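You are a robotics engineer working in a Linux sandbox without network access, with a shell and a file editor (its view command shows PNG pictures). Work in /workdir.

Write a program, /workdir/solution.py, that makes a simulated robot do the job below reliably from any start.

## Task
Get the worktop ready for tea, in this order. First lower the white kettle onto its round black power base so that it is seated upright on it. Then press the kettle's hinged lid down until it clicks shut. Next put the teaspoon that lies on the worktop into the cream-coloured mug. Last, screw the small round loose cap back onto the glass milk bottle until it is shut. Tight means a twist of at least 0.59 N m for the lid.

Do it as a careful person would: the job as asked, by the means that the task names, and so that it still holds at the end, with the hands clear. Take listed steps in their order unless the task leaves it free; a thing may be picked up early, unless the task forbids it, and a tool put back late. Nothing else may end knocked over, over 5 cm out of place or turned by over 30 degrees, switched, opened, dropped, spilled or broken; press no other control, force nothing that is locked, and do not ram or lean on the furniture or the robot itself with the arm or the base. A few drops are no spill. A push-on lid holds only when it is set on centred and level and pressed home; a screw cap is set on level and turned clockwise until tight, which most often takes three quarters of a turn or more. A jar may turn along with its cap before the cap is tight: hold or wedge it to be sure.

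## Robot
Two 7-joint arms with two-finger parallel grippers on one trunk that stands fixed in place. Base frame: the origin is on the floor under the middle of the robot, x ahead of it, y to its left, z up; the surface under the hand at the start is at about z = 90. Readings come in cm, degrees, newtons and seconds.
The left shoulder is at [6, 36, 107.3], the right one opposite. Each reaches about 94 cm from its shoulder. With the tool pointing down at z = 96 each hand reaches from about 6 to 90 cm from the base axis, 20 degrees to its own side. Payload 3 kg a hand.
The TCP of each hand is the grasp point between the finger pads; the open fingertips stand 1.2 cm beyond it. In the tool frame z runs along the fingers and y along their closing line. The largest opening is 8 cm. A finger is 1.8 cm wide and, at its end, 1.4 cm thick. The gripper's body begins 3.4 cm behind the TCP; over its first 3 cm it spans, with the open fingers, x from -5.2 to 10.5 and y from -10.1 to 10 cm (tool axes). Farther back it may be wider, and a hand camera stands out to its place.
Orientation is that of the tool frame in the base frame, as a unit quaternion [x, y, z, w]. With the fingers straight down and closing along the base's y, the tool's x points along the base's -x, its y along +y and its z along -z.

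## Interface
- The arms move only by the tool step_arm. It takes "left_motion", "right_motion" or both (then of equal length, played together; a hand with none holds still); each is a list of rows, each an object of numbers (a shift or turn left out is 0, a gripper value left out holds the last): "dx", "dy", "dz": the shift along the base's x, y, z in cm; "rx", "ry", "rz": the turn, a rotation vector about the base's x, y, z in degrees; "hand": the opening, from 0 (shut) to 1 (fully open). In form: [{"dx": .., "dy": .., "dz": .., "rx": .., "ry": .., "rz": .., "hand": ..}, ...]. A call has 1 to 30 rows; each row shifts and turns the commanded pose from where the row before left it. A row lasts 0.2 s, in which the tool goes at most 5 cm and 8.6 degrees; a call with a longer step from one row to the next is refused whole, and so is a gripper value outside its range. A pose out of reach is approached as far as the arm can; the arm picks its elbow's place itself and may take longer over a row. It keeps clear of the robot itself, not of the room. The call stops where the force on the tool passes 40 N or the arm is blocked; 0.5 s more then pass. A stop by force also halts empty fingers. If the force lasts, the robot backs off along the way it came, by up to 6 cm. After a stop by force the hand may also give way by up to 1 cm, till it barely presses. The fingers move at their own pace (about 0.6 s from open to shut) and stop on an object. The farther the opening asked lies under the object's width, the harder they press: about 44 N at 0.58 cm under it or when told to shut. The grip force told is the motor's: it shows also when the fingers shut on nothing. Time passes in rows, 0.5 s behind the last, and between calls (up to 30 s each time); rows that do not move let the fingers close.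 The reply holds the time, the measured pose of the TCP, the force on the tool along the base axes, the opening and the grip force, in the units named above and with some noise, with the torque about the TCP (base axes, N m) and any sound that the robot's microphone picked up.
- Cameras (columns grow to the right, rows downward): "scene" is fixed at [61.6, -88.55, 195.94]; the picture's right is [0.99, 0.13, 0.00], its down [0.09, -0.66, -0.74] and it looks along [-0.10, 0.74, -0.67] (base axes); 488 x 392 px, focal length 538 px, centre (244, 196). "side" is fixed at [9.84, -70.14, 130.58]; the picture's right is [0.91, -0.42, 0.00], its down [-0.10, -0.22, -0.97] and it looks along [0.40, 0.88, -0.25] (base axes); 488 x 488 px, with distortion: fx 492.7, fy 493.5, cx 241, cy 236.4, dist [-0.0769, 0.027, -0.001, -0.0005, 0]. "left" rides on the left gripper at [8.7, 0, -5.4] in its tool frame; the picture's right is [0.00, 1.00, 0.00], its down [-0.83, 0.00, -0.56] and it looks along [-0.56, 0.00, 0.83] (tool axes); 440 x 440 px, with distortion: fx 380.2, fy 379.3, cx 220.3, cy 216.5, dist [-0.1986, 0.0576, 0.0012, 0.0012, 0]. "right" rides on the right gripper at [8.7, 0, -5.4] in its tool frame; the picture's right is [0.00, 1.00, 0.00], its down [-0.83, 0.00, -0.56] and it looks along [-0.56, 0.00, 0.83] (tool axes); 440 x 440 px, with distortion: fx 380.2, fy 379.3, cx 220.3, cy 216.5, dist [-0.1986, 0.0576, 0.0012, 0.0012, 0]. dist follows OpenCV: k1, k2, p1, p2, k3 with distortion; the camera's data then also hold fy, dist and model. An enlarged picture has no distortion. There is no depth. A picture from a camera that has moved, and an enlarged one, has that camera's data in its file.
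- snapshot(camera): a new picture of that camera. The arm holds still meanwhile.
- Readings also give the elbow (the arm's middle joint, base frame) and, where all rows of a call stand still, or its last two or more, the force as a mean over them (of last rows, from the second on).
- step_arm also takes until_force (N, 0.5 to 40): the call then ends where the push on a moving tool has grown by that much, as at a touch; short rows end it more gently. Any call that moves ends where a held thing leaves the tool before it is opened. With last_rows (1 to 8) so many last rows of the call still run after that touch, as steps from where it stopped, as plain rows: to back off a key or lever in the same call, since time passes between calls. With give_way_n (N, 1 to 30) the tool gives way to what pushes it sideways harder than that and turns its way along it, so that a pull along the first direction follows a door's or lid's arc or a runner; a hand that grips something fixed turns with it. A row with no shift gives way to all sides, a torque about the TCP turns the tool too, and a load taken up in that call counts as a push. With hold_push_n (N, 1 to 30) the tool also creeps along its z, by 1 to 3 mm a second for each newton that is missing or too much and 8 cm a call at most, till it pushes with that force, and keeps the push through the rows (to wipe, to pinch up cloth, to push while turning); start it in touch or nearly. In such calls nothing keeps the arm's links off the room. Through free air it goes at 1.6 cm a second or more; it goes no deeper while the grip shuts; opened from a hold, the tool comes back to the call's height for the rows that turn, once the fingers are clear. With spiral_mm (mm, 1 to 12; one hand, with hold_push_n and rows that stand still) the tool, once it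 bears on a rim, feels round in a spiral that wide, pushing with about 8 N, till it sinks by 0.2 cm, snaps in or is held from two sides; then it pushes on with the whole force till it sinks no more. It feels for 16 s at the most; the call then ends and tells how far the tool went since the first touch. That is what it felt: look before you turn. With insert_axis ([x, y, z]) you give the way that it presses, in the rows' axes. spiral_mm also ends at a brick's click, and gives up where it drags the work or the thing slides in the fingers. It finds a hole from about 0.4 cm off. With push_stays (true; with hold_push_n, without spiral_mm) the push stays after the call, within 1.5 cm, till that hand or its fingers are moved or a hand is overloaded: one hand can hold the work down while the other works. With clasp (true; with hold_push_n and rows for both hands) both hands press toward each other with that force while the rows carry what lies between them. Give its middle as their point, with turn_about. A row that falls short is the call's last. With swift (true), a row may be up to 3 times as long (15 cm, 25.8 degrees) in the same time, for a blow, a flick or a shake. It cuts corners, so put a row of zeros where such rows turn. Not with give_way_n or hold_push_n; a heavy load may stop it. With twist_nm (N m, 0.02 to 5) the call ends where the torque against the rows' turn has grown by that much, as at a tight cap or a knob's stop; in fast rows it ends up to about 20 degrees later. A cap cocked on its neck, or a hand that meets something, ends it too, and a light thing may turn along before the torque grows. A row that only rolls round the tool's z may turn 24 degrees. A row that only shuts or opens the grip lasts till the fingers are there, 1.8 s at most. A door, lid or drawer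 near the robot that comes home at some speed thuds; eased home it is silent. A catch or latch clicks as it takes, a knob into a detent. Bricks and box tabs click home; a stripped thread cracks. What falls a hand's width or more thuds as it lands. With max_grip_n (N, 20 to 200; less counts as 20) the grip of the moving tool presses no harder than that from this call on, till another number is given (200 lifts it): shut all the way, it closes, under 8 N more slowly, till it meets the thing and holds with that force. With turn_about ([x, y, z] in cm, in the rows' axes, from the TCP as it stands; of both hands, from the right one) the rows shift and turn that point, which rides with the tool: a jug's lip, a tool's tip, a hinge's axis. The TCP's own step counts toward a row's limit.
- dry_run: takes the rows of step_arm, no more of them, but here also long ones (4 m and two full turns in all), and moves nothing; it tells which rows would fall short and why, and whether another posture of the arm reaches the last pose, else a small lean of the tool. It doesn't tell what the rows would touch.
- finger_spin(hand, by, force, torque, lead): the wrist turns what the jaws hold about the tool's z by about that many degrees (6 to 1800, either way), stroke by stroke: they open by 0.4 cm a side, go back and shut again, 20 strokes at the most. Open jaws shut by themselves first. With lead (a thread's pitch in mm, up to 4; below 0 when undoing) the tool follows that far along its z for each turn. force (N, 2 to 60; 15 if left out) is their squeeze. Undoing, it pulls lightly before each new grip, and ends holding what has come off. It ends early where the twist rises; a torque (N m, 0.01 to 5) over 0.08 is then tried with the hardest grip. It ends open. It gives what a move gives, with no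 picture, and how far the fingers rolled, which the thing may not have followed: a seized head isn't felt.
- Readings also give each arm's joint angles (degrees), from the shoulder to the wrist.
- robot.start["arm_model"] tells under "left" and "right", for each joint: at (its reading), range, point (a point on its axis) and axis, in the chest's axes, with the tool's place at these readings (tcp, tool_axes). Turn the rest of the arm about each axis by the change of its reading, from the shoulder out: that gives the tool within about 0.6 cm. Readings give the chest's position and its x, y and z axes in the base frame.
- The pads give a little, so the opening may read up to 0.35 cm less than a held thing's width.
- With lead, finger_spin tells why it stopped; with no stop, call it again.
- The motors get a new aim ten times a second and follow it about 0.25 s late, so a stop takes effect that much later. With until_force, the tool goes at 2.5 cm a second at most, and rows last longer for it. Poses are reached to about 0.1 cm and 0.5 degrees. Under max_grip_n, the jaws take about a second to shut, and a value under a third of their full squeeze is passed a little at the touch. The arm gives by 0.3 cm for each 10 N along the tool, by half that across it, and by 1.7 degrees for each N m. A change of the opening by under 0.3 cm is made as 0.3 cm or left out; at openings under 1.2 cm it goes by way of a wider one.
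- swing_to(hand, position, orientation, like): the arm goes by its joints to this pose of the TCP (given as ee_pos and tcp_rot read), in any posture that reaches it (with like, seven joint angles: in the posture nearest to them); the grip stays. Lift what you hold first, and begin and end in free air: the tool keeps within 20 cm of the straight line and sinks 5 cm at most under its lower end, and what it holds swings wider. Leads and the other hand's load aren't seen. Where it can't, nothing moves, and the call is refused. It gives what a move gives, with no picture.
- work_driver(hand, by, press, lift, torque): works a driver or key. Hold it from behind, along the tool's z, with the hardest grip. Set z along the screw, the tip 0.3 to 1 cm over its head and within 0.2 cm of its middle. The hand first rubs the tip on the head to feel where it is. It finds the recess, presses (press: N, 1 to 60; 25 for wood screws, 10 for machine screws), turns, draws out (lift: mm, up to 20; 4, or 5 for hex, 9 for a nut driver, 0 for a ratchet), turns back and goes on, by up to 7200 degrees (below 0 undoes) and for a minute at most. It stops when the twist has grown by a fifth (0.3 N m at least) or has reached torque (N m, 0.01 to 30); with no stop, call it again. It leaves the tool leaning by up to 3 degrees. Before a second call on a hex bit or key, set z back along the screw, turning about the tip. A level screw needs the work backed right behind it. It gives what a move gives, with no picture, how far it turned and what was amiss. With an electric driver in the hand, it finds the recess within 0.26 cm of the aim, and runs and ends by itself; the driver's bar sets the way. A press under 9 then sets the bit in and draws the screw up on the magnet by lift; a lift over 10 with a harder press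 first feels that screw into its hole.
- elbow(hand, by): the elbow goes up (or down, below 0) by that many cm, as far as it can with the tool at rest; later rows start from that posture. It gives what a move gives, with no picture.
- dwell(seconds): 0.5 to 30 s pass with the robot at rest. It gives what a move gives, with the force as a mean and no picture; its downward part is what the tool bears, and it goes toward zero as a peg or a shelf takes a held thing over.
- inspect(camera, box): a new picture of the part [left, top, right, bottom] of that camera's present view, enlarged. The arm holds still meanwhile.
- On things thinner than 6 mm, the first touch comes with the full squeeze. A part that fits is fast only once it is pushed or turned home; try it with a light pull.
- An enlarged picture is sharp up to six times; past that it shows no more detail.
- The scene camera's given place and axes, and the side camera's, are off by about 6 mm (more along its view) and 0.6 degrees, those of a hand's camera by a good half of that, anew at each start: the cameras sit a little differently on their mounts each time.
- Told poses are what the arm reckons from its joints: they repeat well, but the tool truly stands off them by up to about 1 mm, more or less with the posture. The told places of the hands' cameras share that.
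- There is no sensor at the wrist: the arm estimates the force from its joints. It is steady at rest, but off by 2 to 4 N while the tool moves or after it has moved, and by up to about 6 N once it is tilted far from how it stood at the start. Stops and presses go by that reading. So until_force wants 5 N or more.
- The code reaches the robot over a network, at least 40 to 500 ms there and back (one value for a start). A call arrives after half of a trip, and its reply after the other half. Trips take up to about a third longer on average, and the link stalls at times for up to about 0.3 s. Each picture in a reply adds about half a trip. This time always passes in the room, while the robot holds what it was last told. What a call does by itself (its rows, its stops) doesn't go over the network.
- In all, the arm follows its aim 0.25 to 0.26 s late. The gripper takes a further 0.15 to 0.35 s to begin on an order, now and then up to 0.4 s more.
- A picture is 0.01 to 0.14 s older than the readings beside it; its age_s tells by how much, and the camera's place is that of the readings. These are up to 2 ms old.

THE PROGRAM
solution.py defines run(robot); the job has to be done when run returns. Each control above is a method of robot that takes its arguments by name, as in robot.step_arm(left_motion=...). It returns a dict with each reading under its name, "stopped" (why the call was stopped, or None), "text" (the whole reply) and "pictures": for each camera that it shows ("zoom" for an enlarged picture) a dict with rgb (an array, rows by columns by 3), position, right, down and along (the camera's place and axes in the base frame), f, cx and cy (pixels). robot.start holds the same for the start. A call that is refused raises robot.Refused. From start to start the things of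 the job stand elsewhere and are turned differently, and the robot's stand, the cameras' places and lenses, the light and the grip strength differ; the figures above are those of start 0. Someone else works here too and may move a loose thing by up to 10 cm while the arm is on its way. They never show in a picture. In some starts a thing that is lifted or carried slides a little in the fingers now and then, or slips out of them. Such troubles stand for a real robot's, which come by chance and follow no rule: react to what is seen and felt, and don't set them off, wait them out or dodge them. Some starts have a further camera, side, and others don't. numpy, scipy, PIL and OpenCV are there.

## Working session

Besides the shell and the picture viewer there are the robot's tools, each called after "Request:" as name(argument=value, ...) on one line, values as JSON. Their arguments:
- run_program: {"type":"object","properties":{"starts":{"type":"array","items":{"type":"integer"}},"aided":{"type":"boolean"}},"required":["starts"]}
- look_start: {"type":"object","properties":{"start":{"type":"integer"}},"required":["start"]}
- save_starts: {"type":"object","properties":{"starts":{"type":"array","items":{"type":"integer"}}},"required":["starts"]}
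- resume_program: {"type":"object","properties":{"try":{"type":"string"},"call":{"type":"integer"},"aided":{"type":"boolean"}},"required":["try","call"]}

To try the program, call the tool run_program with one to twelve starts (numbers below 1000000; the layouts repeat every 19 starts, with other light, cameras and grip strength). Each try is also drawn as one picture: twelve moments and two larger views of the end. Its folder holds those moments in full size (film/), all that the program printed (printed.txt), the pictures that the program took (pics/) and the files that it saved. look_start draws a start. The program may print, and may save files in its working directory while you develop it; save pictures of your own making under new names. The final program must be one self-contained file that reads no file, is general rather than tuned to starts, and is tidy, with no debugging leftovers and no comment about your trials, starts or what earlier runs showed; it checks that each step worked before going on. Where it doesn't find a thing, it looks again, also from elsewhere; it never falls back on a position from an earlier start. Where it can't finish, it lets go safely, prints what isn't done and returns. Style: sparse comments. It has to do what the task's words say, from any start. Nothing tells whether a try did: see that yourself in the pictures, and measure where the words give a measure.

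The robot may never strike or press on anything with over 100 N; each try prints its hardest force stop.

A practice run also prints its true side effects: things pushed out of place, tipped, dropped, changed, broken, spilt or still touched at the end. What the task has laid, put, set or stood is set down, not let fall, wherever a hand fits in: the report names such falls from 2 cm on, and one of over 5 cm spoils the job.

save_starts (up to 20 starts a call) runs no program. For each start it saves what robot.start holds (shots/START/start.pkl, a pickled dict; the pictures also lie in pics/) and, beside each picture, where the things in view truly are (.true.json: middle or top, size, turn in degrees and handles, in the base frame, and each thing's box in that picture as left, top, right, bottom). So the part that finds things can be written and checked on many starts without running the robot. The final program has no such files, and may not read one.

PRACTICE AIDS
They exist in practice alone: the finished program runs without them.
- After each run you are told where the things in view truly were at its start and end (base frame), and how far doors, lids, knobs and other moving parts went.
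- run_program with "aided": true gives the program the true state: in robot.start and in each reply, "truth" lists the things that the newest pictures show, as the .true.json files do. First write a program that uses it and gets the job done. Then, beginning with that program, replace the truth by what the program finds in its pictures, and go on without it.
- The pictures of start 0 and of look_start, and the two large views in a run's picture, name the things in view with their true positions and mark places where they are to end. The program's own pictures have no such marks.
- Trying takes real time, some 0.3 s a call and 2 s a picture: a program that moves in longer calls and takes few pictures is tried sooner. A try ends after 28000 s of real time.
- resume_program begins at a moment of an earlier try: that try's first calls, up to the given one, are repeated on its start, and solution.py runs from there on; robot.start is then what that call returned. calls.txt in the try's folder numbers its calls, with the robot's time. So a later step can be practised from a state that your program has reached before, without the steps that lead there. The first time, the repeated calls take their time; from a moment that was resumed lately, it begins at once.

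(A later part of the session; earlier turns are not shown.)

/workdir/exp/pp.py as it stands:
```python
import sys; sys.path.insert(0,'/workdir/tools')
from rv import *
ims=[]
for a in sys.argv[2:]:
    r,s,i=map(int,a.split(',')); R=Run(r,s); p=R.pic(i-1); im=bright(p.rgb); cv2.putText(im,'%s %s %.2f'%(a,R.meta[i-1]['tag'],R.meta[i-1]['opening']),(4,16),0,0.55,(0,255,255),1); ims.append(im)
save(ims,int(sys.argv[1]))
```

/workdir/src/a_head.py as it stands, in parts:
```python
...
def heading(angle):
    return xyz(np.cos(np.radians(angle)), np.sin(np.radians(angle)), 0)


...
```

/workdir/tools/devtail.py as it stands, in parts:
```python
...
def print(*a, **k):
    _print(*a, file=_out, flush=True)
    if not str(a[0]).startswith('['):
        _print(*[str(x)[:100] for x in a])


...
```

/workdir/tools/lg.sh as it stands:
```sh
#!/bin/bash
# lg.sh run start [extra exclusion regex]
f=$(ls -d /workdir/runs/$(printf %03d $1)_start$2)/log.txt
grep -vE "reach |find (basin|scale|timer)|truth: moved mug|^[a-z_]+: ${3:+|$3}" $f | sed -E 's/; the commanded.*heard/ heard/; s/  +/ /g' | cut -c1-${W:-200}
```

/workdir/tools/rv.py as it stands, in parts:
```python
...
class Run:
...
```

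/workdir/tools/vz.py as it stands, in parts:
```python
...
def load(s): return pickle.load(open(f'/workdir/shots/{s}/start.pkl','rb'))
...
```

```bash
cd /workdir; W=420 tools/lg.sh 35 18 "find (mug|cap|spoon|bottle)|truth: moved" | head -70; echo; W=420 tools/lg.sh 35 8 "find (mug|cap|spoon|bottle)|truth: moved" | head -40
```

```text
[ 4.0 #4 p2] room [110.74 62.55 90. ] 0.6445775195221761
[ 4.0 #4 p2] ===== seat_kettle
[ 24.5 #20 p7] find kettle 0.66 err [0.15 0.28 0. ] yaw 0.7 tilt 0
[ 24.5 #20 p7] find base 0.58 err [0.55 0.18 0. ] yaw -0.0 tilt None
[ 42.1 #22 p7] surveyed; room [109.69 62.04 90. ] 0.35809862195676445 None
[ 47.6 #26 p8] find base 0.65 err [-0.1 0.08 0. ] yaw -0.0 tilt 0
[ 52.4 #29 p9] find kettle 0.63 err [-0.06 0.47 0. ] yaw 0.6 tilt 0
[ 52.4 #29 p9] carry kettle left from [49.64 38.87 90. ] yaw [-89. -91.] to [95.3 52.18 91.7 ] lift 11.0 11.0 open 4.6
[ 73.1 #36 p10] confirm kettle 0.55 err [-0.21 0.12 0. ] yaw 1.4 tilt 0
[ 77.8 #39 p11] confirm kettle 0.54 err [-0.23 0.09 0. ] yaw 1.6 tilt 0
[ 82.7 #41 p11] grip left 2.45 48.0 [ 49.42 29.75 107.93]
[142.6 #80 p23] set_down left 1.20 [3.6, -0.9, -3.2] [-0.35, -0.27, 0.26] 2.38
[206.1 #121 p35] set_down left -0.06 [0.2, -0.7, -7.9] [-0.35, -0.57, 0.17] 2.38
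[211.7 #123 p35] legs [11.2 w2.45 s0.84 d0.0 a0 t1] [11.0 w2.45 s0.86 d0.0 a0 t0] [11.0 w2.45 s0.86 d0.0 a0 t0] [11.0 w2.45 s0.87 d0.0 a0 t0] [11.0 w2.45 s0.85 d0.1 a0 t0] [11.0 w2.45 s0.79 d0.1 a0 t0] [11.0 w2.45 s0.78 d0.1 a0 t0] [11.0 w2.45 s0.78 d0.1 a0 t0] [11.3 w2.38 s0.74 d0.5 a3 t2] [11.3 w2.38 s0.70 d0.9 a4 t2] [11.1 w2.38 s0.71 d0.0 a0 t2] [10.4 w2.38 s0.70 d0.5 a3 t4] [11.0 w2.38 s0.70 d0.2 a0 t1] [11.1 w2
[211.7 #123 p35] TROUBLE the kettle does not meet its base
[211.7 #123 p35] ===== seat_kettle
[236.0 #139 p40] find kettle 0.57 err [-0.1 -0.08 0. ] yaw -0.5 tilt 0
[236.0 #139 p40] find base 0.63 err [-0. -0.16 0. ] yaw -0.0 tilt None
[252.0 #141 p40] surveyed; room [109.74 61.34 90. ] -0.07161972439135307 None
[258.8 #145 p41] find base 0.63 err [-0.1 0.09 0. ] yaw -0.0 tilt 0
[263.6 #148 p42] find kettle 0.55 err [0.01 0.38 0. ] yaw -1.0 tilt 0
[263.6 #148 p42] carry kettle left from [49.8 38.67 90. ] yaw [-89. -82.] to [95.5 51.69 91.7 ] lift 7.8 7.8 open 4.6
[279.9 #154 p43] confirm kettle 0.53 err [0.14 0.01 0. ] yaw -1.6 tilt 0
[284.7 #157 p44] confirm kettle 0.52 err [-0.01 0. 0. ] yaw -1.0 tilt 0
[289.7 #159 p44] grip left 2.43 48.1 [ 49.65 29.62 107.94]
[344.9 #197 p56] set_down left 0.70 [2.8, -0.2, -5.3] [-0.42, -0.32, 0.24] 2.39
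[350.7 #199 p56] set_down left 0.77 [2.4, -0.6, -4.8] [-0.5, -0.31, 0.19] 2.39
[409.2 #238 p68] set_down left 0.03 [3.2, 0.1, -8.7] [-0.35, -0.33, 0.32] 2.38
[413.6 #240 p68] legs [7.9 w2.43 s0.90 d0.0 a0 t1] [7.8 w2.43 s0.86 d0.0 a0 t1] [7.8 w2.43 s0.89 d0.1 a0 t0] [7.7 w2.43 s0.85 d0.1 a0 t0] [7.8 w2.43 s0.84 d0.2 a0 t1] [8.2 w2.39 s0.73 d0.7 a2 t2] [7.8 w2.39 s0.73 d0.1 a0 t1] [7.8 w2.39 s0.72 d0.1 a1 t1] [7.7 w2.39 s0.75 d0.1 a0 t1] [7.9 w2.39 s0.73 d0.1 a1 t1] [7.8 w2.39 s0.75 d0.1 a0 t1] [7.7 w2.38 s0.75 d0.2 a1 t1] [7.7 w2.38 s0.70 d0.2 a1 t1] [7.9 w2.38 s0.71 d0.1
[413.6 #240 p68] TROUBLE the base's recess is not to be felt
[413.6 #240 p68] ===== seat_kettle
[437.5 #256 p73] find kettle 0.62 err [ 0.02 -0.13 0. ] yaw -1.0 tilt 0
[437.5 #256 p73] find base 0.68 err [ 0.06 -0.17 0. ] yaw -0.0 tilt None
[453.5 #259 p73] surveyed; room [109.79 61.34 90. ] -0.26260565610162756 None
[459.9 #263 p74] find base 0.63 err [-0.14 0.21 0. ] yaw -0.0 tilt 0
[465.2 #266 p75] find kettle 0.54 err [-0.09 0.39 0. ] yaw 1.1 tilt 0
[465.2 #266 p75] carry kettle left from [49.44 38.47 90. ] yaw [ -84. -100.] to [95.66 51.51 91.7 ] lift 11.0 11.0 open 4.6
[484.4 #273 p76] confirm kettle 0.49 err [0.16 0.01 0. ] yaw -0.1 tilt 0
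[489.2 #276 p77] confirm kettle 0.47 err [0.03 0.1 0. ] yaw 0.7 tilt 0
[494.2 #278 p77] grip left 2.45 48.2 [ 50.19 29.56 107.95]
[552.0 #315 p89] set_down left 0.57 [3.4, 0.7, -2.8] [-0.35, -0.27, 0.04] 2.43
[558.2 #317 p89] set_down left 0.60 [2.0, 2.6, -4.2] [-0.19, -0.36, 0.07] 2.43
[619.3 #356 p101] set_down left -0.03 [0.7, 1.1, -6.2] [-0.55, -0.12, 0.27] 2.43
[624.2 #358 p101] legs [11.1 w2.45 s0.79 d0.1 a0 t1] [11.1 w2.45 s0.76 d0.1 a0 t0] [11.0 w2.45 s0.76 d0.1 a0 t1] [11.0 w2.45 s0.76 d0.0 a0 t0] [10.9 w2.45 s0.68 d0.1 a1 t0] [11.0 w2.45 s0.74 d0.1 a0 t0] [11.0 w2.45 s0.73 d0.1 a0 t0] [11.1 w2.45 s0.73 d0.3 a1 t0] [11.0 w2.45 s0.75 d0.1 a0 t0] [11.0 w2.45 s0.74 d0.2 a1 t0] [11.0 w2.45 s0.74 d0.1 a1 t0] [10.8 w2.43 s0.74 d0.2 a1 t0] [11.0 w2.43 s0.74 d0.2 a1 t0] [11.0 w
[624.2 #358 p101] TROUBLE the base's recess is not to be felt
[624.2 #358 p101] ===== seat_kettle
[648.5 #374 p106] find kettle 0.45 err [-0.1 -0.15 0. ] yaw 12.0 tilt 0
[648.5 #374 p106] find base 0.62 err [-0.22 -0.14 0. ] yaw -0.0 tilt None
[663.7 #377 p106] surveyed; room [109.49 61.39 90. ] -0.16711269024649034 None
[670.3 #381 p107] find base 0.65 err [-0.09 0.33 0. ] yaw -0.0 tilt 0
[675.4 #384 p108] find kettle 0.58 err [0.09 0.47 0. ] yaw 0.1 tilt 0
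[675.4 #384 p108] carry kettle left from [49.62 38.76 90. ] yaw [ -85. -109.] to [95.71 51.53 91.7 ] lift 11.0 11.0 open 4.6
[696.7 #391 p109] confirm kettle 0.60 err [0.09 0.15 0. ] yaw -0.3 tilt 0
[701.4 #394 p110] confirm kettle 0.58 err [-0.11 0.06 0. ] yaw 1.3 tilt 0
[706.3 #396 p110] grip left 2.49 48.2 [ 50.17 29.72 107.94]
[769.8 #437 p122] set_down left 0.90 [2.4, -0.6, -4.1] [-0.45, -0.23, 0.04] 2.38
[833.4 #478 p134] set_down left 0.47 [2.0, 0.5, -8.1] [-0.5, -0.17, 0.39] 2.38
[837.8 #480 p134] legs [11.6 w2.38 s0.69 d1.0 a4 t3] [10.7 w2.38 s0.68 d1.5 a5 t1] [11.0 w2.38 s0.75 d0.3 a1 t2] [11.0 w2.38 s0.75 d0.3 a1 t2] [11.0 w2.38 s0.74 d0.3 a1 t2] [11.1 w2.38 s0.72 d0.3 a2 t2] [11.2 w2.38 s0.72 d0.5 a2 t2] [10.9 w2.38 s0.69 d0.4 a2 t2] [11.2 w2.38 s0.75 d0.6 a3 t2] [11.1 w2.38 s0.64 d0.4 a3 t2] [10.9 w2.38 s0.63 d0.4 a2 t3] [10.9 w2.38 s0.61 d0.7 a2 t3] [10.9 w2.38 s0.71 d0.6 a2 t4] [11.1 w
[837.8 #480 p134] TROUBLE the kettle does not meet its base
[837.8 #480 p134] ===== seat_kettle
[859.8 #496 p139] find kettle 0.56 err [-0.04 0. 0. ] yaw -0.8 tilt 0
[859.8 #496 p139] find base 0.72 err [-0.02 -0.25 0. ] yaw -0.0 tilt None
[878.7 #499 p139] surveyed; room [109.78 61.19 90. ] -0.3103521390291963 None
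[885.4 #503 p140] find base 0.73 err [-0.15 0.02 0. ] yaw -0.0 tilt 0
[890.2 #506 p141] find kettle 0.57 err [-0.02 -0.13 0. ] yaw -0.5 tilt 0
[890.2 #506 p141] carry kettle left from [49.2 37.85 90. ] yaw [ -83. -103.] to [95.65 51.22 91.7 ] lift 7.8 7.8 open 4.6
[908.2 #512 p142] confirm kettle 0.69 err [-0.1 -0.09 0. ] yaw 0.1 tilt 0
[913.0 #515 p143] confirm kettle 0.56 err [-0.08 -0.09 0. ] yaw 0.3 tilt 0
[918.8 #517 p143] grip left 2.51 47.9 [ 50.07 29.22 108.01]
[972.9 #554 p155] set_down left 0.64 [0.2, -1.4, -3.2] [-0.38, -0.22, 0.33] 2.53

[ 3.4 #4 p2] room [109.55 62.53 90. ] 1.4210463378634065e-18
[ 3.4 #4 p2] ===== seat_kettle
[ 21.7 #19 p7] find kettle 0.58 err [-0.22 -0.02 0. ] yaw -0.5 tilt 0
[ 21.7 #19 p7] find base 0.58 err [-0.06 0.19 -0.3 ] yaw 0.0 tilt None
[ 38.8 #22 p7] surveyed; room [109.5 61.83 90. ] -0.0477464829275686 None
[ 43.7 #26 p8] find base 0.47 err [0.29 0.24 0.2 ] yaw 0.0 tilt 3
[ 48.0 #29 p9] find kettle 0.54 err [0.47 0. 0. ] yaw 1.0 tilt 0
[ 48.0 #29 p9] carry kettle left from [48.17 35.24 90. ] yaw [118. -14.] to [46.49 43.54 90. ] lift 1.3 1.3 open 4.0
[ 81.8 #35 p10] confirm kettle 0.60 err [ 0.33 -0.07 0. ] yaw 1.4 tilt 0
[ 86.0 #38 p11] confirm kettle 0.40 err [ 0.37 -0.08 0. ] yaw 1.8 tilt 0
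[ 90.2 #40 p11] grip left 0.33 45.0 [ 42.8 32.2 107.81]
[105.8 #48 p11] set_down left 0.49 [-0.4, 3.3, -7.3] [0.06, 0.16, 0.07] 0.33
[107.5 #49 p11] truth: kettle lid 81.9 -> 74.3
[109.8 #50 p11] legs [1.3 w0.37 t1] [1.3 w0.37 t1] [1.3 w0.37 t3] [1.4 w0.37 t2] [1.3 w0.37 t3] [1.3 w0.37 t3] [1.2 w0.37 t3]
[113.3 #53 p12] find kettle 0.32 err [-1.15 0.74 0. ] yaw -1.6 tilt 0
[113.3 #53 p12] carry kettle left from [44.77 44.9 90. ] yaw [ -18. -101.] to [96.99 46.34 91.7 ] lift 1.3 3.7 open 4.6
[129.1 #59 p13] confirm kettle 0.49 err [-0.92 0.58 0. ] yaw 1.8 tilt 0
[133.3 #62 p14] confirm kettle 0.51 err [-1.04 0.62 0. ] yaw 0.0 tilt 0
[135.9 #63 p14] truth: kettle lid 74.3 -> -0.0
[135.9 #63 p14] step_arm stopped: heard: click
[138.2 #64 p14] grip left 2.41 44.7 [ 53.09 42.18 107.86]
[185.8 #110 p27] set_down left 0.49 [1.2, 3.4, -3.8] [-0.24, 0.16, -0.03] 2.37
[190.8 #112 p27] set_down left 0.99 [-1.2, 3.3, -5.8] [-0.71, 0.2, -0.25] 2.37
[196.6 #114 p27] set_down left 0.42 [-1.4, 4.4, -3.6] [-0.19, -0.03, -0.16] 2.37
[201.0 #116 p27] legs [1.7 w2.41 s0.79 d0.5 a1 t2] [1.3 w2.41 s0.72 d0.3 a1 t1] [1.4 w2.41 s0.78 d0.4 a2 t1] [1.1 w2.41 s0.81 d0.5 a1 t1] [1.2 w2.41 s0.93 d0.5 a1 t1] [1.2 w2.41 s0.90 d0.3 a0 t2] [3.1 w2.41 s0.84 d2.1 a5 t2] [3.5 w2.41 s0.81 d0.9 a2 t3] [3.7 w2.41 s0.92 d0.3 a1 t2] [3.6 w2.41 s0.95 d0.5 a2 t2] [3.8 w2.41 s0.94 d0.4 a1 t1] [3.6 w2.41 s0.92 d0.1 a1 t2]
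[206.1 #120 p28] find kettle 0.26 err [-0.07 0.06 0.3 ] yaw -160.3 tilt 3
[206.1 #120 p28] ===== shut_lid
[208.6 #121 p28] grip left 0.0 34.4 [ 84. 42.92 130.3 ]
[208.6 #121 p28] TROUBLE there is no free way for the left arm
[208.6 #121 p28] ===== shut_lid
[209.8 #122 p28] grip left 0.0 34.9 [ 84. 42.93 130.3 ]
[209.8 #122 p28] TROUBLE there is no free way for the left arm
[209.8 #122 p28] ===== shut_lid
[211.1 #123 p28] grip left 0.0 34.9 [ 84. 42.92 130.3 ]
[211.1 #123 p28] TROUBLE there is no free way for the left arm
[211.1 #123 p28] ===== shut_lid
[212.3 #124 p28] grip left 0.0 34.7 [ 84. 42.93 130.3 ]
[212.3 #124 p28] TROUBLE there is no free way for the left arm
[212.3 #124 p28] ===== shut_lid
[213.6 #125 p28] grip left 0.0 34.7 [ 84. 42.92 130.3 ]
```

```bash
cd /workdir; cat tools/rv.py; cat > exp/legs.py <<'EOF'
import sys; sys.path.insert(0,'/workdir/tools')
from rv import *
r=Run(int(sys.argv[1]),int(sys.argv[2])); lo,hi=map(int,sys.argv[3:5])
for i,m in enumerate(r.meta):
    if lo<=i<=hi and m['truth']:
        T={t['name']:t for t in m['truth']}
        k,b=T.get('kettle'),T.get('kettle base')
        s=''
        if k:
            c=np.array(k['centre'])-3.1*heading(k['yaw']); s+='kettle %s yaw %.0f tilt %s foot %s'%(c.round(1),k['yaw'],k.get('tilt'),k['foot_top_z'][0])
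        if b: s+=' | base %s yaw %s tilt %s'%(b.get('centre',b.get('top')),b.get('yaw'),b.get('tilt'))
        print(i,'%.0f'%m['t'],m['tag'],m['hand'],np.array(m['tool'])[:3,3].round(1),s)
EOF
python3 exp/legs.py 35 13 7 62; echo; python3 exp/legs.py 35 18 7 60
```

```text
import sys; sys.path.insert(0,'/workdir/tools')
from vz import *
import os
def run_dir(r,s=None): return glob.glob(f'/workdir/runs/{int(r):03d}_start{"*" if s is None else s}')[0]
class Run:
    def __init__(s,r,st=None):
        s.dir=run_dir(r,st); s.meta=json.load(open(s.dir+'/meta.json')); s.start=int(s.dir.split('start')[1])
        s.files=sorted(f for f in glob.glob(s.dir+'/pics/*.png') if not os.path.basename(f).startswith('000_'))[-len(s.meta):]
        s.room=np.array(s.meta[-1]['room']) if s.meta[-1]['room'] else None
    def pic(s,i):
        m=s.meta[i]; d=raw(s.files[i]); T=np.array(m['tool']); p=Picture(d,T@np.array(m['mount'])); p.rgb=d['rgb']; p.data=d; p.tool=T
        for side in(-1,1): p.blank(apply(T,(FINGER_HULL+[0,m['opening']/2,0])*[1,side,1]))
        return p
    def things(s,i):
        th={}
        for m in s.meta[:i+1]:
            for t in m['truth'] or []:
                if wanted(t,s.room): th[t['name']]=t
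        return th
    def truth(s,i): return true_poses(s.things(i))
    def at(s,i): return {n:np.array(v) for n,v in s.meta[i]['at'].items()}
    def tagged(s,t): return [i for i,m in enumerate(s.meta) if m['tag']==t]
def show(p,items,k=1,label=''):
    im=cv2.resize(bright(p.rgb),None,fx=k,fy=k,interpolation=cv2.INTER_CUBIC)
    for kind,pose in items:
        pts,_=traced(p,kind.outline,pose,[(pose,kind.solid)]); overlay(None,p.pixels(apply(pose,pts)),k,im=im)
    cv2.putText(im,label,(4,16),0,0.55,(0,255,255),1); return im
def wanted(t,room):
    if t['name']=='lid': return t['size'][0]<6
    if t['name']=='mug': return norm(apply(inv(room),np.array(t['centre']))[:2]-[-16.4,-68.6])>4
    return True
7 49 locate base left [ 86.5  40.2 112.5] kettle [50.9 43.9 99.8] yaw -62 tilt 0 foot 90.0 | base [92.6, 44.6, 91.1] yaw 140.0 tilt 0
8 55 locate kettle left [ 57.3  44.4 135. ] kettle [50.9 43.9 99.8] yaw -62 tilt 0 foot 90.0 | base [92.6, 44.6, 91.7] yaw 120.0 tilt None
9 74 confirm kettle left [ 49.4  28.3 108.1] kettle [50.9 43.9 99.8] yaw -62 tilt 0 foot 90.0 | base [92.6, 44.6, 91.7] yaw 120.0 tilt None
10 79 confirm kettle left [ 52.3  32.4 108. ] kettle [50.9 43.9 99.8] yaw -62 tilt 0 foot 90.0 | base [92.6, 44.6, 91.7] yaw 120.0 tilt None
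11 87  left [ 54.7  35.8 107.9] kettle [50.9 43.9 99.8] yaw -62 tilt 0 foot 90.0 | base [92.6, 44.6, 91.1] yaw 140.0 tilt 0
12 91 follow left [ 54.7  35.9 109.3] kettle [ 50.9  43.9 101.2] yaw -62 tilt 1 foot 91.2 | base [92.6, 44.6, 91.1] yaw 140.0 tilt 0
13 96 follow left [ 59.   33.8 109.3] kettle [ 56.   42.3 101.1] yaw -67 tilt 0 foot 91.3 | base [92.6, 44.6, 91.1] yaw 140.0 tilt 0
14 100 follow left [ 63.2  31.5 109.2] kettle [ 60.8  40.1 101.1] yaw -72 tilt 1 foot 91.2 | base [92.6, 44.6, 91.1] yaw 140.0 tilt 0
15 105 follow left [ 67.5  29.2 109.3] kettle [ 65.7  37.9 101.1] yaw -75 tilt 1 foot 91.2 | base [92.6, 44.6, 91.1] yaw 140.0 tilt 0
16 110 follow left [ 71.9  27.3 109.2] kettle [ 70.6  36.1 101.1] yaw -78 tilt 0 foot 91.2 | base [92.6, 44.6, 91.1] yaw 140.0 tilt 0
17 114 follow left [ 76.4  26.2 110.2] kettle [ 75.5  35.  102.1] yaw -81 tilt 1 foot 92.1 | base [92.6, 44.6, 91.1] yaw 140.0 tilt 0
18 119 follow left [ 81.   26.4 111.6] kettle [ 80.3  35.3 103.5] yaw -83 tilt 1 foot 93.5 | base [92.6, 44.6, 91.1] yaw 140.0 tilt 0
19 123 follow left [ 85.4  27.9 111.8] kettle [ 83.6  36.7 103.8] yaw -83 tilt 10 foot 92.7 | base [92.7, 44.7, 91.1] yaw 139.0 tilt 0
20 129 follow left [ 85.5  28.1 111.5] kettle [ 84.1  36.7 103.4] yaw -74 tilt 4 foot 92.9 | base [94.4, 46.0, 91.1] yaw 137.0 tilt 0
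21 136 follow left [ 80.6  26.3 111.5] kettle [ 78.8  35.5 103.9] yaw -77 tilt 5 foot 93.0 | base [94.4, 46.0, 91.1] yaw 137.0 tilt 0
22 142 follow left [ 76.  26. 110.] kettle [ 73.7  35.1 102.4] yaw -74 tilt 5 foot 91.4 | base [94.4, 46.0, 91.1] yaw 137.0 tilt 0
23 148 follow left [ 71.5  27.1 109. ] kettle [ 68.7  36.  101.4] yaw -71 tilt 5 foot 90.4 | base [94.4, 46.0, 91.1] yaw 137.0 tilt 0
24 166 survey left [ 43.5  39.8 129.6] kettle [67.9 36.4 99.8] yaw -71 tilt 0 foot 90.0 | base [94.4, 46.0, 91.7] yaw 117.0 tilt None
25 171 survey left [ 71.8  35.8 133.2] kettle [67.9 36.4 99.8] yaw -71 tilt 0 foot 90.0 | base [94.4, 46.0, 91.7] yaw 117.0 tilt None
26 176 survey left [ 41.8   5.4 134.6] kettle [67.9 36.4 99.8] yaw -71 tilt 0 foot 90.0 | base [94.4, 46.0, 91.7] yaw 117.0 tilt None
27 181 survey right [ 67.1 -19.8 135.3] kettle [67.9 36.4 99.8] yaw -71 tilt 0 foot 90.0 | base [94.4, 46.0, 91.7] yaw 117.0 tilt None
28 186 survey right [ 60.3 -32.7 129.8] kettle [67.9 36.4 99.8] yaw -71 tilt 0 foot 90.0 | base [94.4, 46.0, 91.7] yaw 117.0 tilt None
29 208 locate base left [ 87.6  41.2 110.9] kettle [67.9 36.4 99.8] yaw -71 tilt 0 foot 90.0 | base [94.4, 46.0, 91.1] yaw 137.0 tilt 0
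30 213 locate kettle left [ 64.6  32.  133.6] kettle [67.9 36.4 99.8] yaw -71 tilt 0 foot 90.0 | base [94.4, 46.0, 91.7] yaw 117.0 tilt None
31 234 survey left [ 46.9  39.6 134.4] kettle [67.9 36.4 99.8] yaw -71 tilt 0 foot 90.0 | base [94.4, 46.0, 91.7] yaw 117.0 tilt None
32 240 survey left [ 77.2  38.1 130.9] kettle [67.9 36.4 99.8] yaw -71 tilt 0 foot 90.0 | base [94.4, 46.0, 91.1] yaw 137.0 tilt 0
33 245 survey left [ 52.9  11.3 138.8] kettle [67.9 36.4 99.8] yaw -71 tilt 0 foot 90.0 | base [94.4, 46.0, 91.7] yaw 117.0 tilt None
34 250 survey right [ 53.8 -13.4 137.2] kettle [67.9 36.4 99.8] yaw -71 tilt 0 foot 90.0 | base [94.4, 46.0, 91.7] yaw 117.0 tilt None
35 255 survey right [ 51.9 -20.3 132.9] kettle [67.9 36.4 99.8] yaw -71 tilt 0 foot 90.0 | base [94.4, 46.0, 91.7] yaw 117.0 tilt None
36 280 locate base left [ 91.2  38.  109.2] kettle [67.9 36.4 99.8] yaw -71 tilt 0 foot 90.0 | base [94.4, 46.0, 91.1] yaw 137.0 tilt 0
37 285 locate kettle left [ 68.2  30.4 139.9] kettle [67.9 36.4 99.8] yaw -71 tilt 0 foot 90.0 | base [94.4, 46.0, 91.7] yaw 117.0 tilt None
38 302 confirm kettle left [ 62.7  22.9 108. ] kettle [67.9 36.4 99.8] yaw -71 tilt 0 foot 90.0 | base [94.4, 46.0, 91.1] yaw 137.0 tilt 0
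39 308 confirm kettle left [ 67.   25.7 107.9] kettle [67.9 36.4 99.8] yaw -71 tilt 0 foot 90.0 | base [94.4, 46.0, 91.1] yaw 137.0 tilt 0
40 315  left [ 70.3  28.  107.9] kettle [67.9 36.4 99.8] yaw -71 tilt 0 foot 90.0 | base [94.4, 46.0, 91.1] yaw 137.0 tilt 0
41 319 follow left [ 70.4  28.  109.3] kettle [ 67.9  36.4 101.3] yaw -71 tilt 0 foot 91.4 | base [94.4, 46.0, 91.1] yaw 137.0 tilt 0
42 323 follow left [ 75.6  27.1 109.2] kettle [ 73.1  35.5 101.1] yaw -71 tilt 0 foot 91.3 | base [94.4, 46.0, 91.1] yaw 137.0 tilt 0
43 329 follow left [ 80.4  26.  110.4] kettle [ 78.   34.3 102.4] yaw -71 tilt 0 foot 92.5 | base [94.4, 46.0, 91.1] yaw 137.0 tilt 0
44 334 follow left [ 85.5  25.6 111.6] kettle [ 83.   34.  103.5] yaw -71 tilt 0 foot 93.6 | base [94.4, 46.0, 91.1] yaw 137.0 tilt 0
45 338 follow left [ 90.6  26.9 111.6] kettle [ 87.9  35.4 103.7] yaw -69 tilt 2 foot 93.5 | base [95.2, 46.5, 91.1] yaw 138.0 tilt 0
46 345 follow left [ 94.3  30.7 111.5] kettle [ 91.8  38.8 103.4] yaw -70 tilt 1 foot 93.4 | base [98.5, 48.0, 91.1] yaw 138.0 tilt 0
47 350 follow left [ 96.4  35.9 111.5] kettle [ 94.   44.1 103.4] yaw -75 tilt 5 foot 92.7 | base [103.6, 48.0, 91.1] yaw 102.0 tilt 0
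48 356 follow left [ 96.8  37.6 111.6] kettle [ 93.6  45.9 103.7] yaw -67 tilt 2 foot 93.5 | base [103.7, 48.0, 91.1] yaw 102.0 tilt 0
49 373 follow left [ 96.8  37.8 111.5] kettle [ 94.1  46.  103.5] yaw -64 tilt 5 foot 93.1 | base [103.7, 48.0, 91.1] yaw 102.0 tilt 0
50 379 follow left [ 96.2  35.8 111.5] kettle [ 94.1  44.1 103.5] yaw -71 tilt 1 foot 93.6 | base [103.7, 48.0, 91.1] yaw 102.0 tilt 0
51 383 follow left [ 94.3  30.8 111.5] kettle [ 91.9  39.1 103.4] yaw -70 tilt 0 foot 93.5 | base [103.7, 48.0, 91.1] yaw 102.0 tilt 0
52 389 follow left [ 90.5  27.  111.5] kettle [ 87.8  35.3 103.6] yaw -69 tilt 1 foot 93.5 | base [103.7, 48.0, 91.1] yaw 102.0 tilt 0
53 395 follow left [ 85.3  25.6 111.5] kettle [ 82.9  33.8 103.4] yaw -70 tilt 0 foot 93.6 | base [103.7, 48.0, 91.1] yaw 102.0 tilt 0
54 400 follow left [ 80.2  26.1 110.3] kettle [ 78.   34.3 102.2] yaw -71 tilt 0 foot 92.4 | base [103.7, 48.0, 91.1] yaw 102.0 tilt 0
55 404 follow left [ 75.5  27.  109.1] kettle [ 73.2  35.3 101.1] yaw -71 tilt 0 foot 91.3 | base [103.7, 48.0, 91.1] yaw 102.0 tilt 0
56 425 survey left [ 46.5  40.3 132.8] kettle [73.2 35.2 99.8] yaw -71 tilt 0 foot 90.0 | base [103.7, 48.0, 91.7] yaw 82.0 tilt None
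57 431 survey left [ 80.7  37.3 129.2] kettle [73.2 35.2 99.8] yaw -71 tilt 0 foot 90.0 | base [103.7, 48.0, 91.7] yaw 82.0 tilt None
58 436 survey left [ 49.2  -1.4 138. ] kettle [73.2 35.2 99.8] yaw -71 tilt 0 foot 90.0 | base [103.7, 48.0, 91.7] yaw 82.0 tilt None
59 441 survey right [ 58.2 -25.2 131.4] kettle [73.2 35.2 99.8] yaw -71 tilt 0 foot 90.0 | base [103.7, 48.0, 91.7] yaw 82.0 tilt None
60 446 survey right [ 47.  -32.7 131.5] kettle [73.2 35.2 99.8] yaw -71 tilt 0 foot 90.0 | base [103.7, 48.0, 91.7] yaw 82.0 tilt None
61 468 survey left [ 52.2  28.  129.5] kettle [73.2 35.2 99.8] yaw -71 tilt 0 foot 90.0 | base [103.7, 48.0, 91.7] yaw 82.0 tilt None
62 474 survey left [ 80.1  31.7 131.8] kettle [73.2 35.2 99.8] yaw -71 tilt 0 foot 90.0 | base [103.7, 48.0, 91.7] yaw 82.0 tilt None

7 48 locate base left [ 86.7  47.7 112.8] kettle [49.7 38.4 99.8] yaw -90 tilt 0 foot 90.0 | base [95.4, 52.1, 91.1] yaw 57.0 tilt 0
8 52 locate kettle left [ 56.8  39.8 131.8] kettle [49.7 38.4 99.8] yaw -90 tilt 0 foot 90.0 | base [95.4, 52.1, 91.7] yaw 37.0 tilt None
9 73 confirm kettle left [ 42.3  24.7 108.1] kettle [49.7 38.4 99.8] yaw -90 tilt 0 foot 90.0 | base [95.4, 52.1, 91.7] yaw 37.0 tilt None
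10 78 confirm kettle left [ 46.4  27.4 108. ] kettle [49.7 38.4 99.8] yaw -90 tilt 0 foot 90.0 | base [95.4, 52.1, 91.7] yaw 37.0 tilt None
11 84  left [ 49.4  29.8 107.9] kettle [49.7 38.4 99.8] yaw -90 tilt 0 foot 90.0 | base [95.4, 52.1, 91.7] yaw 37.0 tilt None
12 89 follow left [ 49.4  29.8 119. ] kettle [ 49.8  38.6 110.9] yaw -90 tilt 1 foot 101.0 | base [95.4, 52.1, 91.7] yaw 37.0 tilt None
13 93 follow left [ 54.6  28.9 118.9] kettle [ 54.8  37.6 110.8] yaw -89 tilt 0 foot 100.9 | base [95.4, 52.1, 91.7] yaw 37.0 tilt None
14 97 follow left [ 60.  29. 119.] kettle [ 60.1  37.7 110.8] yaw -89 tilt 0 foot 101.0 | base [95.4, 52.1, 91.7] yaw 37.0 tilt None
15 101 follow left [ 65.   30.  118.9] kettle [ 65.3  38.7 110.8] yaw -90 tilt 0 foot 100.9 | base [95.4, 52.1, 91.7] yaw 37.0 tilt None
16 104 follow left [ 70.   31.8 118.9] kettle [ 70.1  40.5 110.8] yaw -89 tilt 0 foot 100.9 | base [95.4, 52.1, 91.1] yaw 57.0 tilt 0
17 108 follow left [ 74.7  34.  118.9] kettle [ 74.9  42.6 110.8] yaw -90 tilt 0 foot 100.9 | base [95.4, 52.1, 91.1] yaw 57.0 tilt 0
18 112 follow left [ 79.3  36.5 118.9] kettle [ 79.5  45.1 110.8] yaw -90 tilt 0 foot 100.9 | base [95.4, 52.1, 91.1] yaw 57.0 tilt 0
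19 116 follow left [ 83.8  38.9 118.9] kettle [ 84.1  47.5 110.8] yaw -90 tilt 0 foot 100.9 | base [95.4, 52.1, 91.1] yaw 57.0 tilt 0
20 120 follow left [ 88.5  41.2 118.9] kettle [ 88.9  50.1 111. ] yaw -88 tilt 2 foot 100.7 | base [95.4, 52.1, 91.1] yaw 57.0 tilt 0
21 126 follow left [ 93.2  43.  118.9] kettle [ 93.5  51.8 110.8] yaw -86 tilt 2 foot 100.6 | base [95.4, 52.1, 91.1] yaw 57.0 tilt 0
22 131 follow left [ 94.5  43.5 119.1] kettle [ 94.9  51.9 110.8] yaw -88 tilt 2 foot 100.6 | base [95.4, 52.1, 91.1] yaw 57.0 tilt 0
23 146 follow left [ 94.6  43.6 118.8] kettle [ 95.3  52.1 110.3] yaw -88 tilt 4 foot 99.6 | base [95.6, 51.6, 91.1] yaw 58.0 tilt 0
24 151 follow left [ 92.6  42.5 119. ] kettle [ 93.8  51.4 110.7] yaw -90 tilt 1 foot 100.7 | base [95.6, 51.6, 91.1] yaw 58.0 tilt 0
25 155 follow left [ 87.8  40.8 119. ] kettle [ 88.9  49.6 110.7] yaw -90 tilt 1 foot 100.8 | base [95.6, 51.6, 91.1] yaw 58.0 tilt 0
26 159 follow left [ 83.2  38.5 118.9] kettle [ 84.1  47.4 110.6] yaw -88 tilt 1 foot 100.6 | base [95.6, 51.6, 91.1] yaw 58.0 tilt 0
27 163 follow left [ 78.7  36.1 119. ] kettle [ 79.5  45.  110.7] yaw -88 tilt 1 foot 100.7 | base [95.6, 51.6, 91.1] yaw 58.0 tilt 0
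28 167 follow left [ 74.1  33.6 119.1] kettle [ 74.9  42.5 110.8] yaw -88 tilt 1 foot 100.7 | base [95.6, 51.6, 91.1] yaw 58.0 tilt 0
29 171 follow left [ 69.4  31.4 119. ] kettle [ 70.   40.3 110.7] yaw -87 tilt 1 foot 100.7 | base [95.6, 51.6, 91.1] yaw 58.0 tilt 0
30 175 follow left [ 64.5  29.7 119. ] kettle [ 65.2  38.5 110.7] yaw -88 tilt 1 foot 100.6 | base [95.6, 51.6, 91.7] yaw 38.0 tilt None
31 179 follow left [ 59.4  28.6 119. ] kettle [ 60.1  37.5 110.7] yaw -88 tilt 1 foot 100.7 | base [95.6, 51.6, 91.7] yaw 38.0 tilt None
32 183 follow left [ 54.   28.5 119. ] kettle [ 54.9  37.  110.4] yaw -88 tilt 4 foot 99.7 | base [95.6, 51.6, 91.7] yaw 38.0 tilt None
33 188 follow left [ 48.6  29.3 119. ] kettle [ 49.7  38.3 110.8] yaw -89 tilt 0 foot 100.9 | base [95.6, 51.6, 91.7] yaw 38.0 tilt None
34 191 follow left [ 48.6  29.3 119. ] kettle [ 49.7  38.3 110.8] yaw -89 tilt 1 foot 100.8 | base [95.6, 51.6, 91.7] yaw 38.0 tilt None
35 219 survey left [ 42.3  44.9 132.3] kettle [49.8 38.3 99.8] yaw -88 tilt 0 foot 90.0 | base [95.6, 51.6, 91.7] yaw 38.0 tilt None
36 224 survey left [ 67.8  37.3 131.5] kettle [49.8 38.3 99.8] yaw -88 tilt 0 foot 90.0 | base [95.6, 51.6, 91.7] yaw 38.0 tilt None
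37 228 survey left [ 48.6  17.3 136.3] kettle [49.8 38.3 99.8] yaw -88 tilt 0 foot 90.0 | base [95.6, 51.6, 91.7] yaw 38.0 tilt None
38 232 survey left [ 61.9   3.2 132.6] kettle [49.8 38.3 99.8] yaw -88 tilt 0 foot 90.0 | base [95.6, 51.6, 91.7] yaw 38.0 tilt None
39 236 survey right [ 46.  -27.8 130.6] kettle [49.8 38.3 99.8] yaw -88 tilt 0 foot 90.0 | base [95.6, 51.6, 91.7] yaw 38.0 tilt None
40 259 locate base left [ 86.2  47.7 109.3] kettle [49.8 38.3 99.8] yaw -88 tilt 0 foot 90.0 | base [95.6, 51.6, 91.1] yaw 58.0 tilt 0
41 264 locate kettle left [ 52.4  38.7 132.5] kettle [49.8 38.3 99.8] yaw -88 tilt 0 foot 90.0 | base [95.6, 51.6, 91.7] yaw 38.0 tilt None
42 280 confirm kettle left [ 42.7  24.3 108.1] kettle [49.8 38.3 99.8] yaw -88 tilt 0 foot 90.0 | base [95.6, 51.6, 91.7] yaw 38.0 tilt None
43 285 confirm kettle left [ 46.6  27.3 108. ] kettle [49.8 38.3 99.8] yaw -88 tilt 0 foot 90.0 | base [95.6, 51.6, 91.7] yaw 38.0 tilt None
44 291  left [ 49.6  29.6 107.9] kettle [49.8 38.3 99.8] yaw -88 tilt 0 foot 90.0 | base [95.6, 51.6, 91.7] yaw 38.0 tilt None
45 295 follow left [ 49.7  29.7 115.8] kettle [ 49.8  38.4 107.7] yaw -89 tilt 1 foot 97.7 | base [95.6, 51.6, 91.7] yaw 38.0 tilt None
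46 299 follow left [ 53.7  34.  115.7] kettle [ 52.6  42.7 107.6] yaw -81 tilt 1 foot 97.7 | base [95.6, 51.6, 91.7] yaw 38.0 tilt None
47 303 follow left [ 58.4  38.2 115.8] kettle [ 56.3  46.6 107.6] yaw -74 tilt 0 foot 97.8 | base [95.6, 51.6, 91.7] yaw 38.0 tilt None
48 308 follow left [ 63.6  41.3 115.7] kettle [ 60.6  49.5 107.5] yaw -67 tilt 0 foot 97.7 | base [95.6, 51.6, 91.1] yaw 58.0 tilt 0
49 311 follow left [ 69.2  43.2 115.7] kettle [ 65.6  51.2 107.6] yaw -64 tilt 1 foot 97.7 | base [95.6, 51.6, 91.1] yaw 58.0 tilt 0
50 316 follow left [ 74.6  44.2 115.8] kettle [ 70.8  52.1 107.8] yaw -61 tilt 2 foot 97.6 | base [95.6, 51.6, 91.1] yaw 58.0 tilt 0
51 321 follow left [ 79.7  44.3 115.7] kettle [ 76.   51.9 107.5] yaw -60 tilt 1 foot 97.4 | base [95.6, 51.6, 91.1] yaw 58.0 tilt 0
52 325 follow left [ 84.6  44.  115.8] kettle [ 81.3  51.8 107.5] yaw -63 tilt 1 foot 97.5 | base [95.6, 51.6, 91.1] yaw 58.0 tilt 0
53 329 follow left [ 89.2  43.5 115.8] kettle [ 86.5  51.5 107.5] yaw -67 tilt 1 foot 97.4 | base [95.6, 51.6, 91.1] yaw 58.0 tilt 0
54 333 follow left [ 93.5  43.1 115.8] kettle [ 91.8  51.4 107.6] yaw -75 tilt 1 foot 97.6 | base [95.6, 51.6, 91.1] yaw 58.0 tilt 0
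55 336 follow left [ 96.2  43.2 115.8] kettle [ 95.3  51.6 107.5] yaw -80 tilt 1 foot 97.5 | base [95.6, 51.6, 91.1] yaw 58.0 tilt 0
56 354 follow left [ 96.3  43.4 115.7] kettle [ 95.2  51.7 107.5] yaw -79 tilt 1 foot 97.4 | base [95.8, 51.3, 91.1] yaw 59.0 tilt 0
57 358 follow left [ 93.4  43.1 115.7] kettle [ 91.6  51.4 107.5] yaw -74 tilt 1 foot 97.5 | base [95.8, 51.3, 91.1] yaw 59.0 tilt 0
58 362 follow left [ 89.3  43.4 115.8] kettle [ 86.6  51.5 107.6] yaw -68 tilt 1 foot 97.6 | base [95.8, 51.3, 91.1] yaw 59.0 tilt 0
59 366 follow left [ 84.6  44.  115.8] kettle [ 81.2  51.8 107.5] yaw -63 tilt 1 foot 97.5 | base [95.8, 51.3, 91.1] yaw 59.0 tilt 0
60 370 follow left [ 79.6  44.3 115.8] kettle [ 75.8  52.  107.6] yaw -59 tilt 1 foot 97.6 | base [95.8, 51.3, 91.1] yaw 59.0 tilt 0
```

```bash
cd /workdir; python3 exp/pp.py 3 35,13,7 35,13,29 35,13,36 35,13,18 35,13,45 35,18,7
```

```text
(no output)
```

View /workdir/viz/a.png

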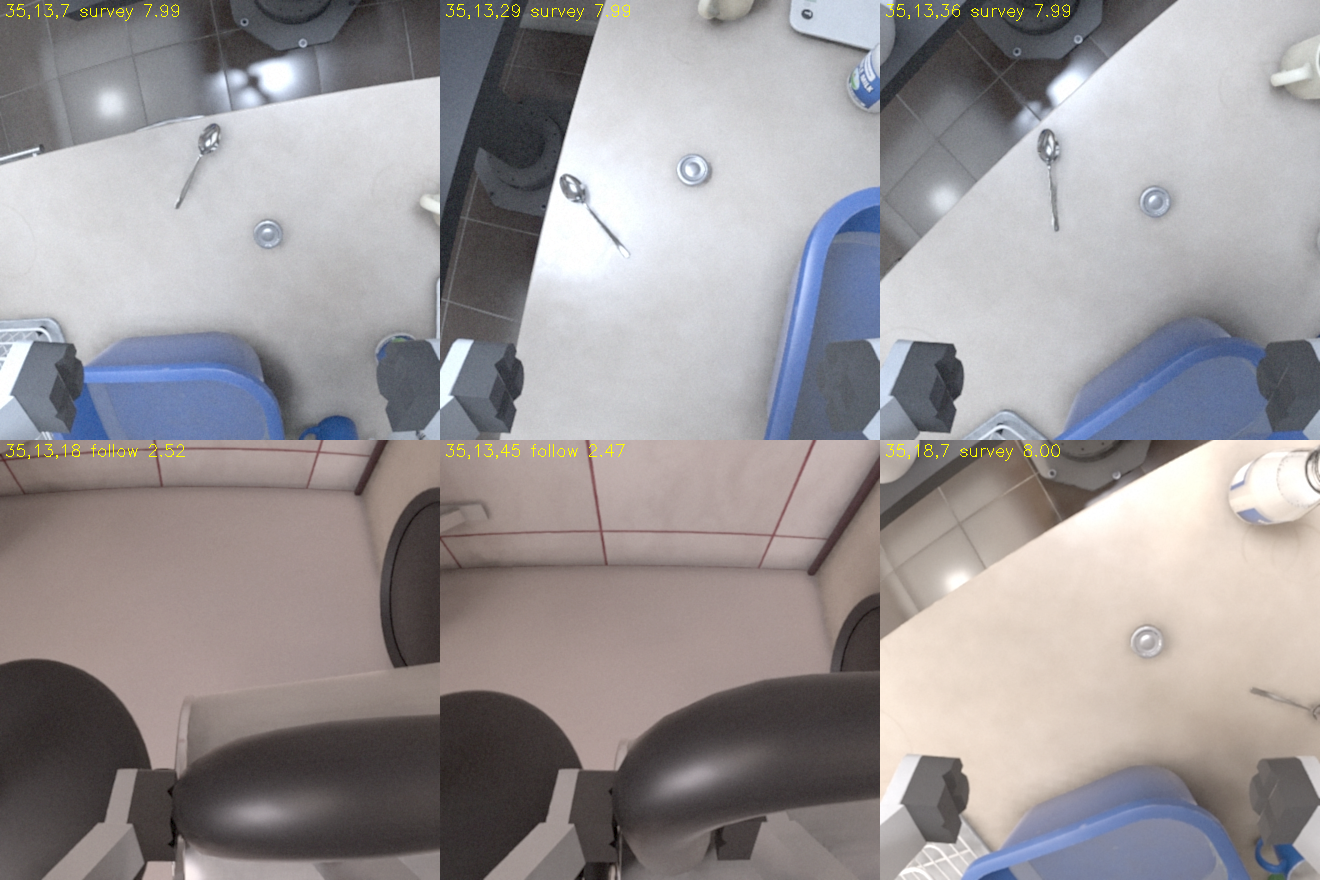

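```bash
cd /workdir; python3 exp/pp.py 3 35,13,8 35,13,30 35,13,37 35,13,20 35,13,47 35,18,8
```

```text
(no output)
```

View /workdir/viz/a.png

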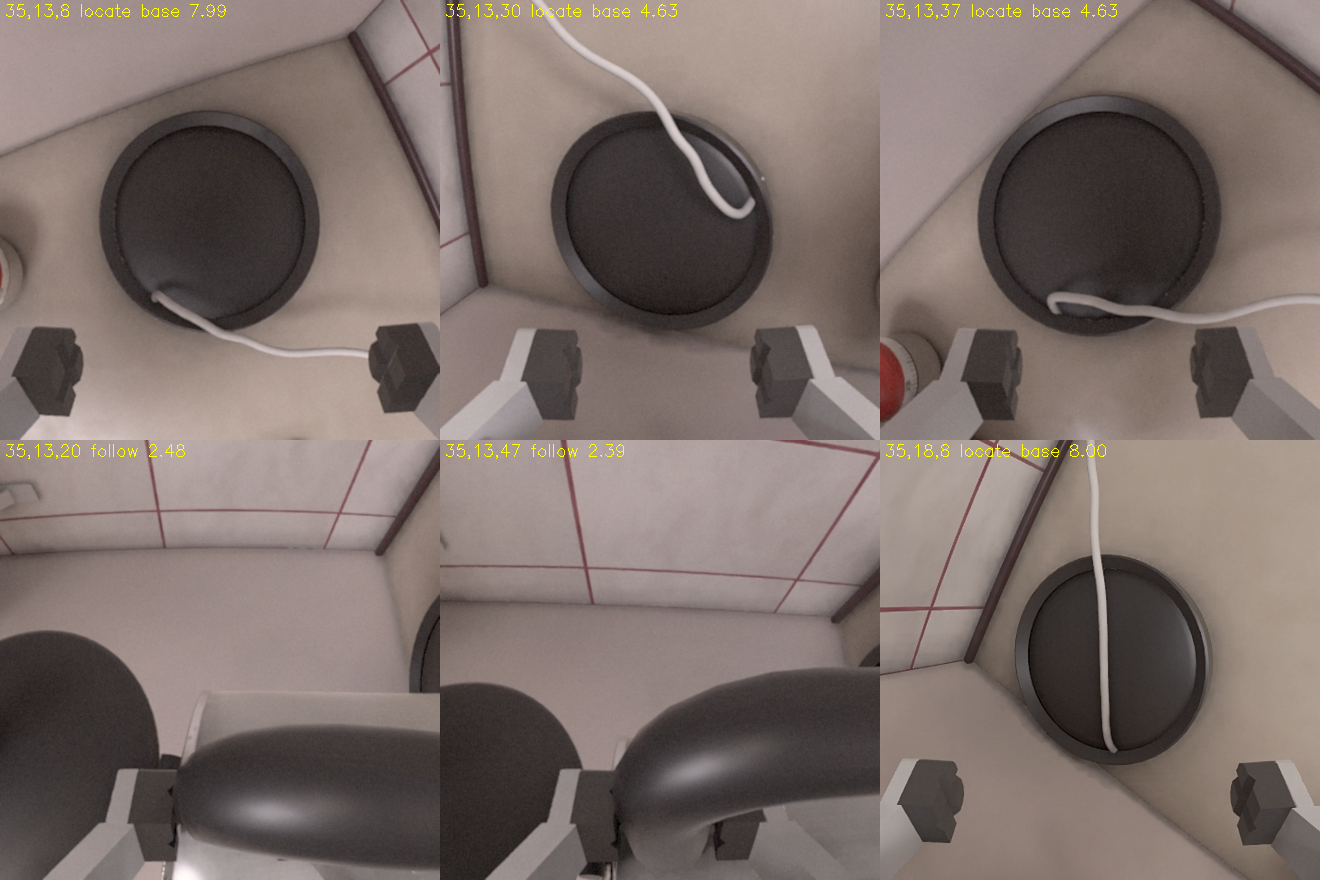

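```bash
cd /workdir; cat exp/pp.py; cat > exp/bases.py <<'EOF'
import sys; sys.path.insert(0,'/workdir/tools')
from rv import *
best={}
for d in sorted(glob.glob('/workdir/runs/0*_start*')):
    if not os.path.exists(d+'/meta.json'): continue
    n,s=os.path.basename(d).split('_start')
    try: m=json.load(open(d+'/meta.json'))
    except Exception: continue
    idx=[i for i,x in enumerate(m) if isinstance(x,dict) and x.get('tag')=='locate base']
    if idx: best.setdefault(int(s)%19,[]).append((int(n),int(s),idx[0]+1))
for k in sorted(best): print(k,best[k])
EOF
python3 exp/bases.py
```

```text
import sys; sys.path.insert(0,'/workdir/tools')
from rv import *
ims=[]
for a in sys.argv[2:]:
    r,s,i=map(int,a.split(',')); R=Run(r,s); p=R.pic(i-1); im=bright(p.rgb); cv2.putText(im,'%s %s %.2f'%(a,R.meta[i-1]['tag'],R.meta[i-1]['opening']),(4,16),0,0.55,(0,255,255),1); ims.append(im)
save(ims,int(sys.argv[1]))
0 [(17, 0, 8), (25, 0, 8)]
1 [(18, 1, 13)]
2 [(18, 2, 8)]
3 [(18, 3, 8)]
4 [(18, 4, 8), (25, 4, 8)]
5 [(18, 5, 8)]
6 [(18, 6, 8)]
7 [(18, 7, 8), (25, 7, 7)]
8 [(18, 8, 8), (35, 8, 8)]
9 [(18, 9, 8), (33, 9, 8)]
10 [(18, 10, 8), (35, 10, 8)]
11 [(26, 11, 7)]
12 [(26, 12, 8)]
13 [(26, 13, 8), (35, 13, 8)]
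14 [(26, 14, 8)]
15 [(26, 15, 8)]
16 [(26, 16, 8)]
17 [(26, 17, 8)]
18 [(26, 18, 8), (35, 18, 8)]
```

```bash
cd /workdir; python3 exp/pp.py 5 25,0,8 18,1,13 18,2,8 18,3,8 25,4,8 18,5,8 18,6,8 25,7,7 35,8,8 33,9,8 35,10,8 26,11,7 26,12,8 26,13,8 26,14,8 26,15,8 26,16,8 26,17,8 26,18,8 35,18,8; python3 -c "
import cv2; im=cv2.imread('/workdir/viz/a.png'); print(im.shape); cv2.imwrite('/workdir/viz/a.png',cv2.resize(im,None,fx=.72,fy=.72,interpolation=cv2.INTER_AREA))"
```

```text
(1760, 2200, 3)
```

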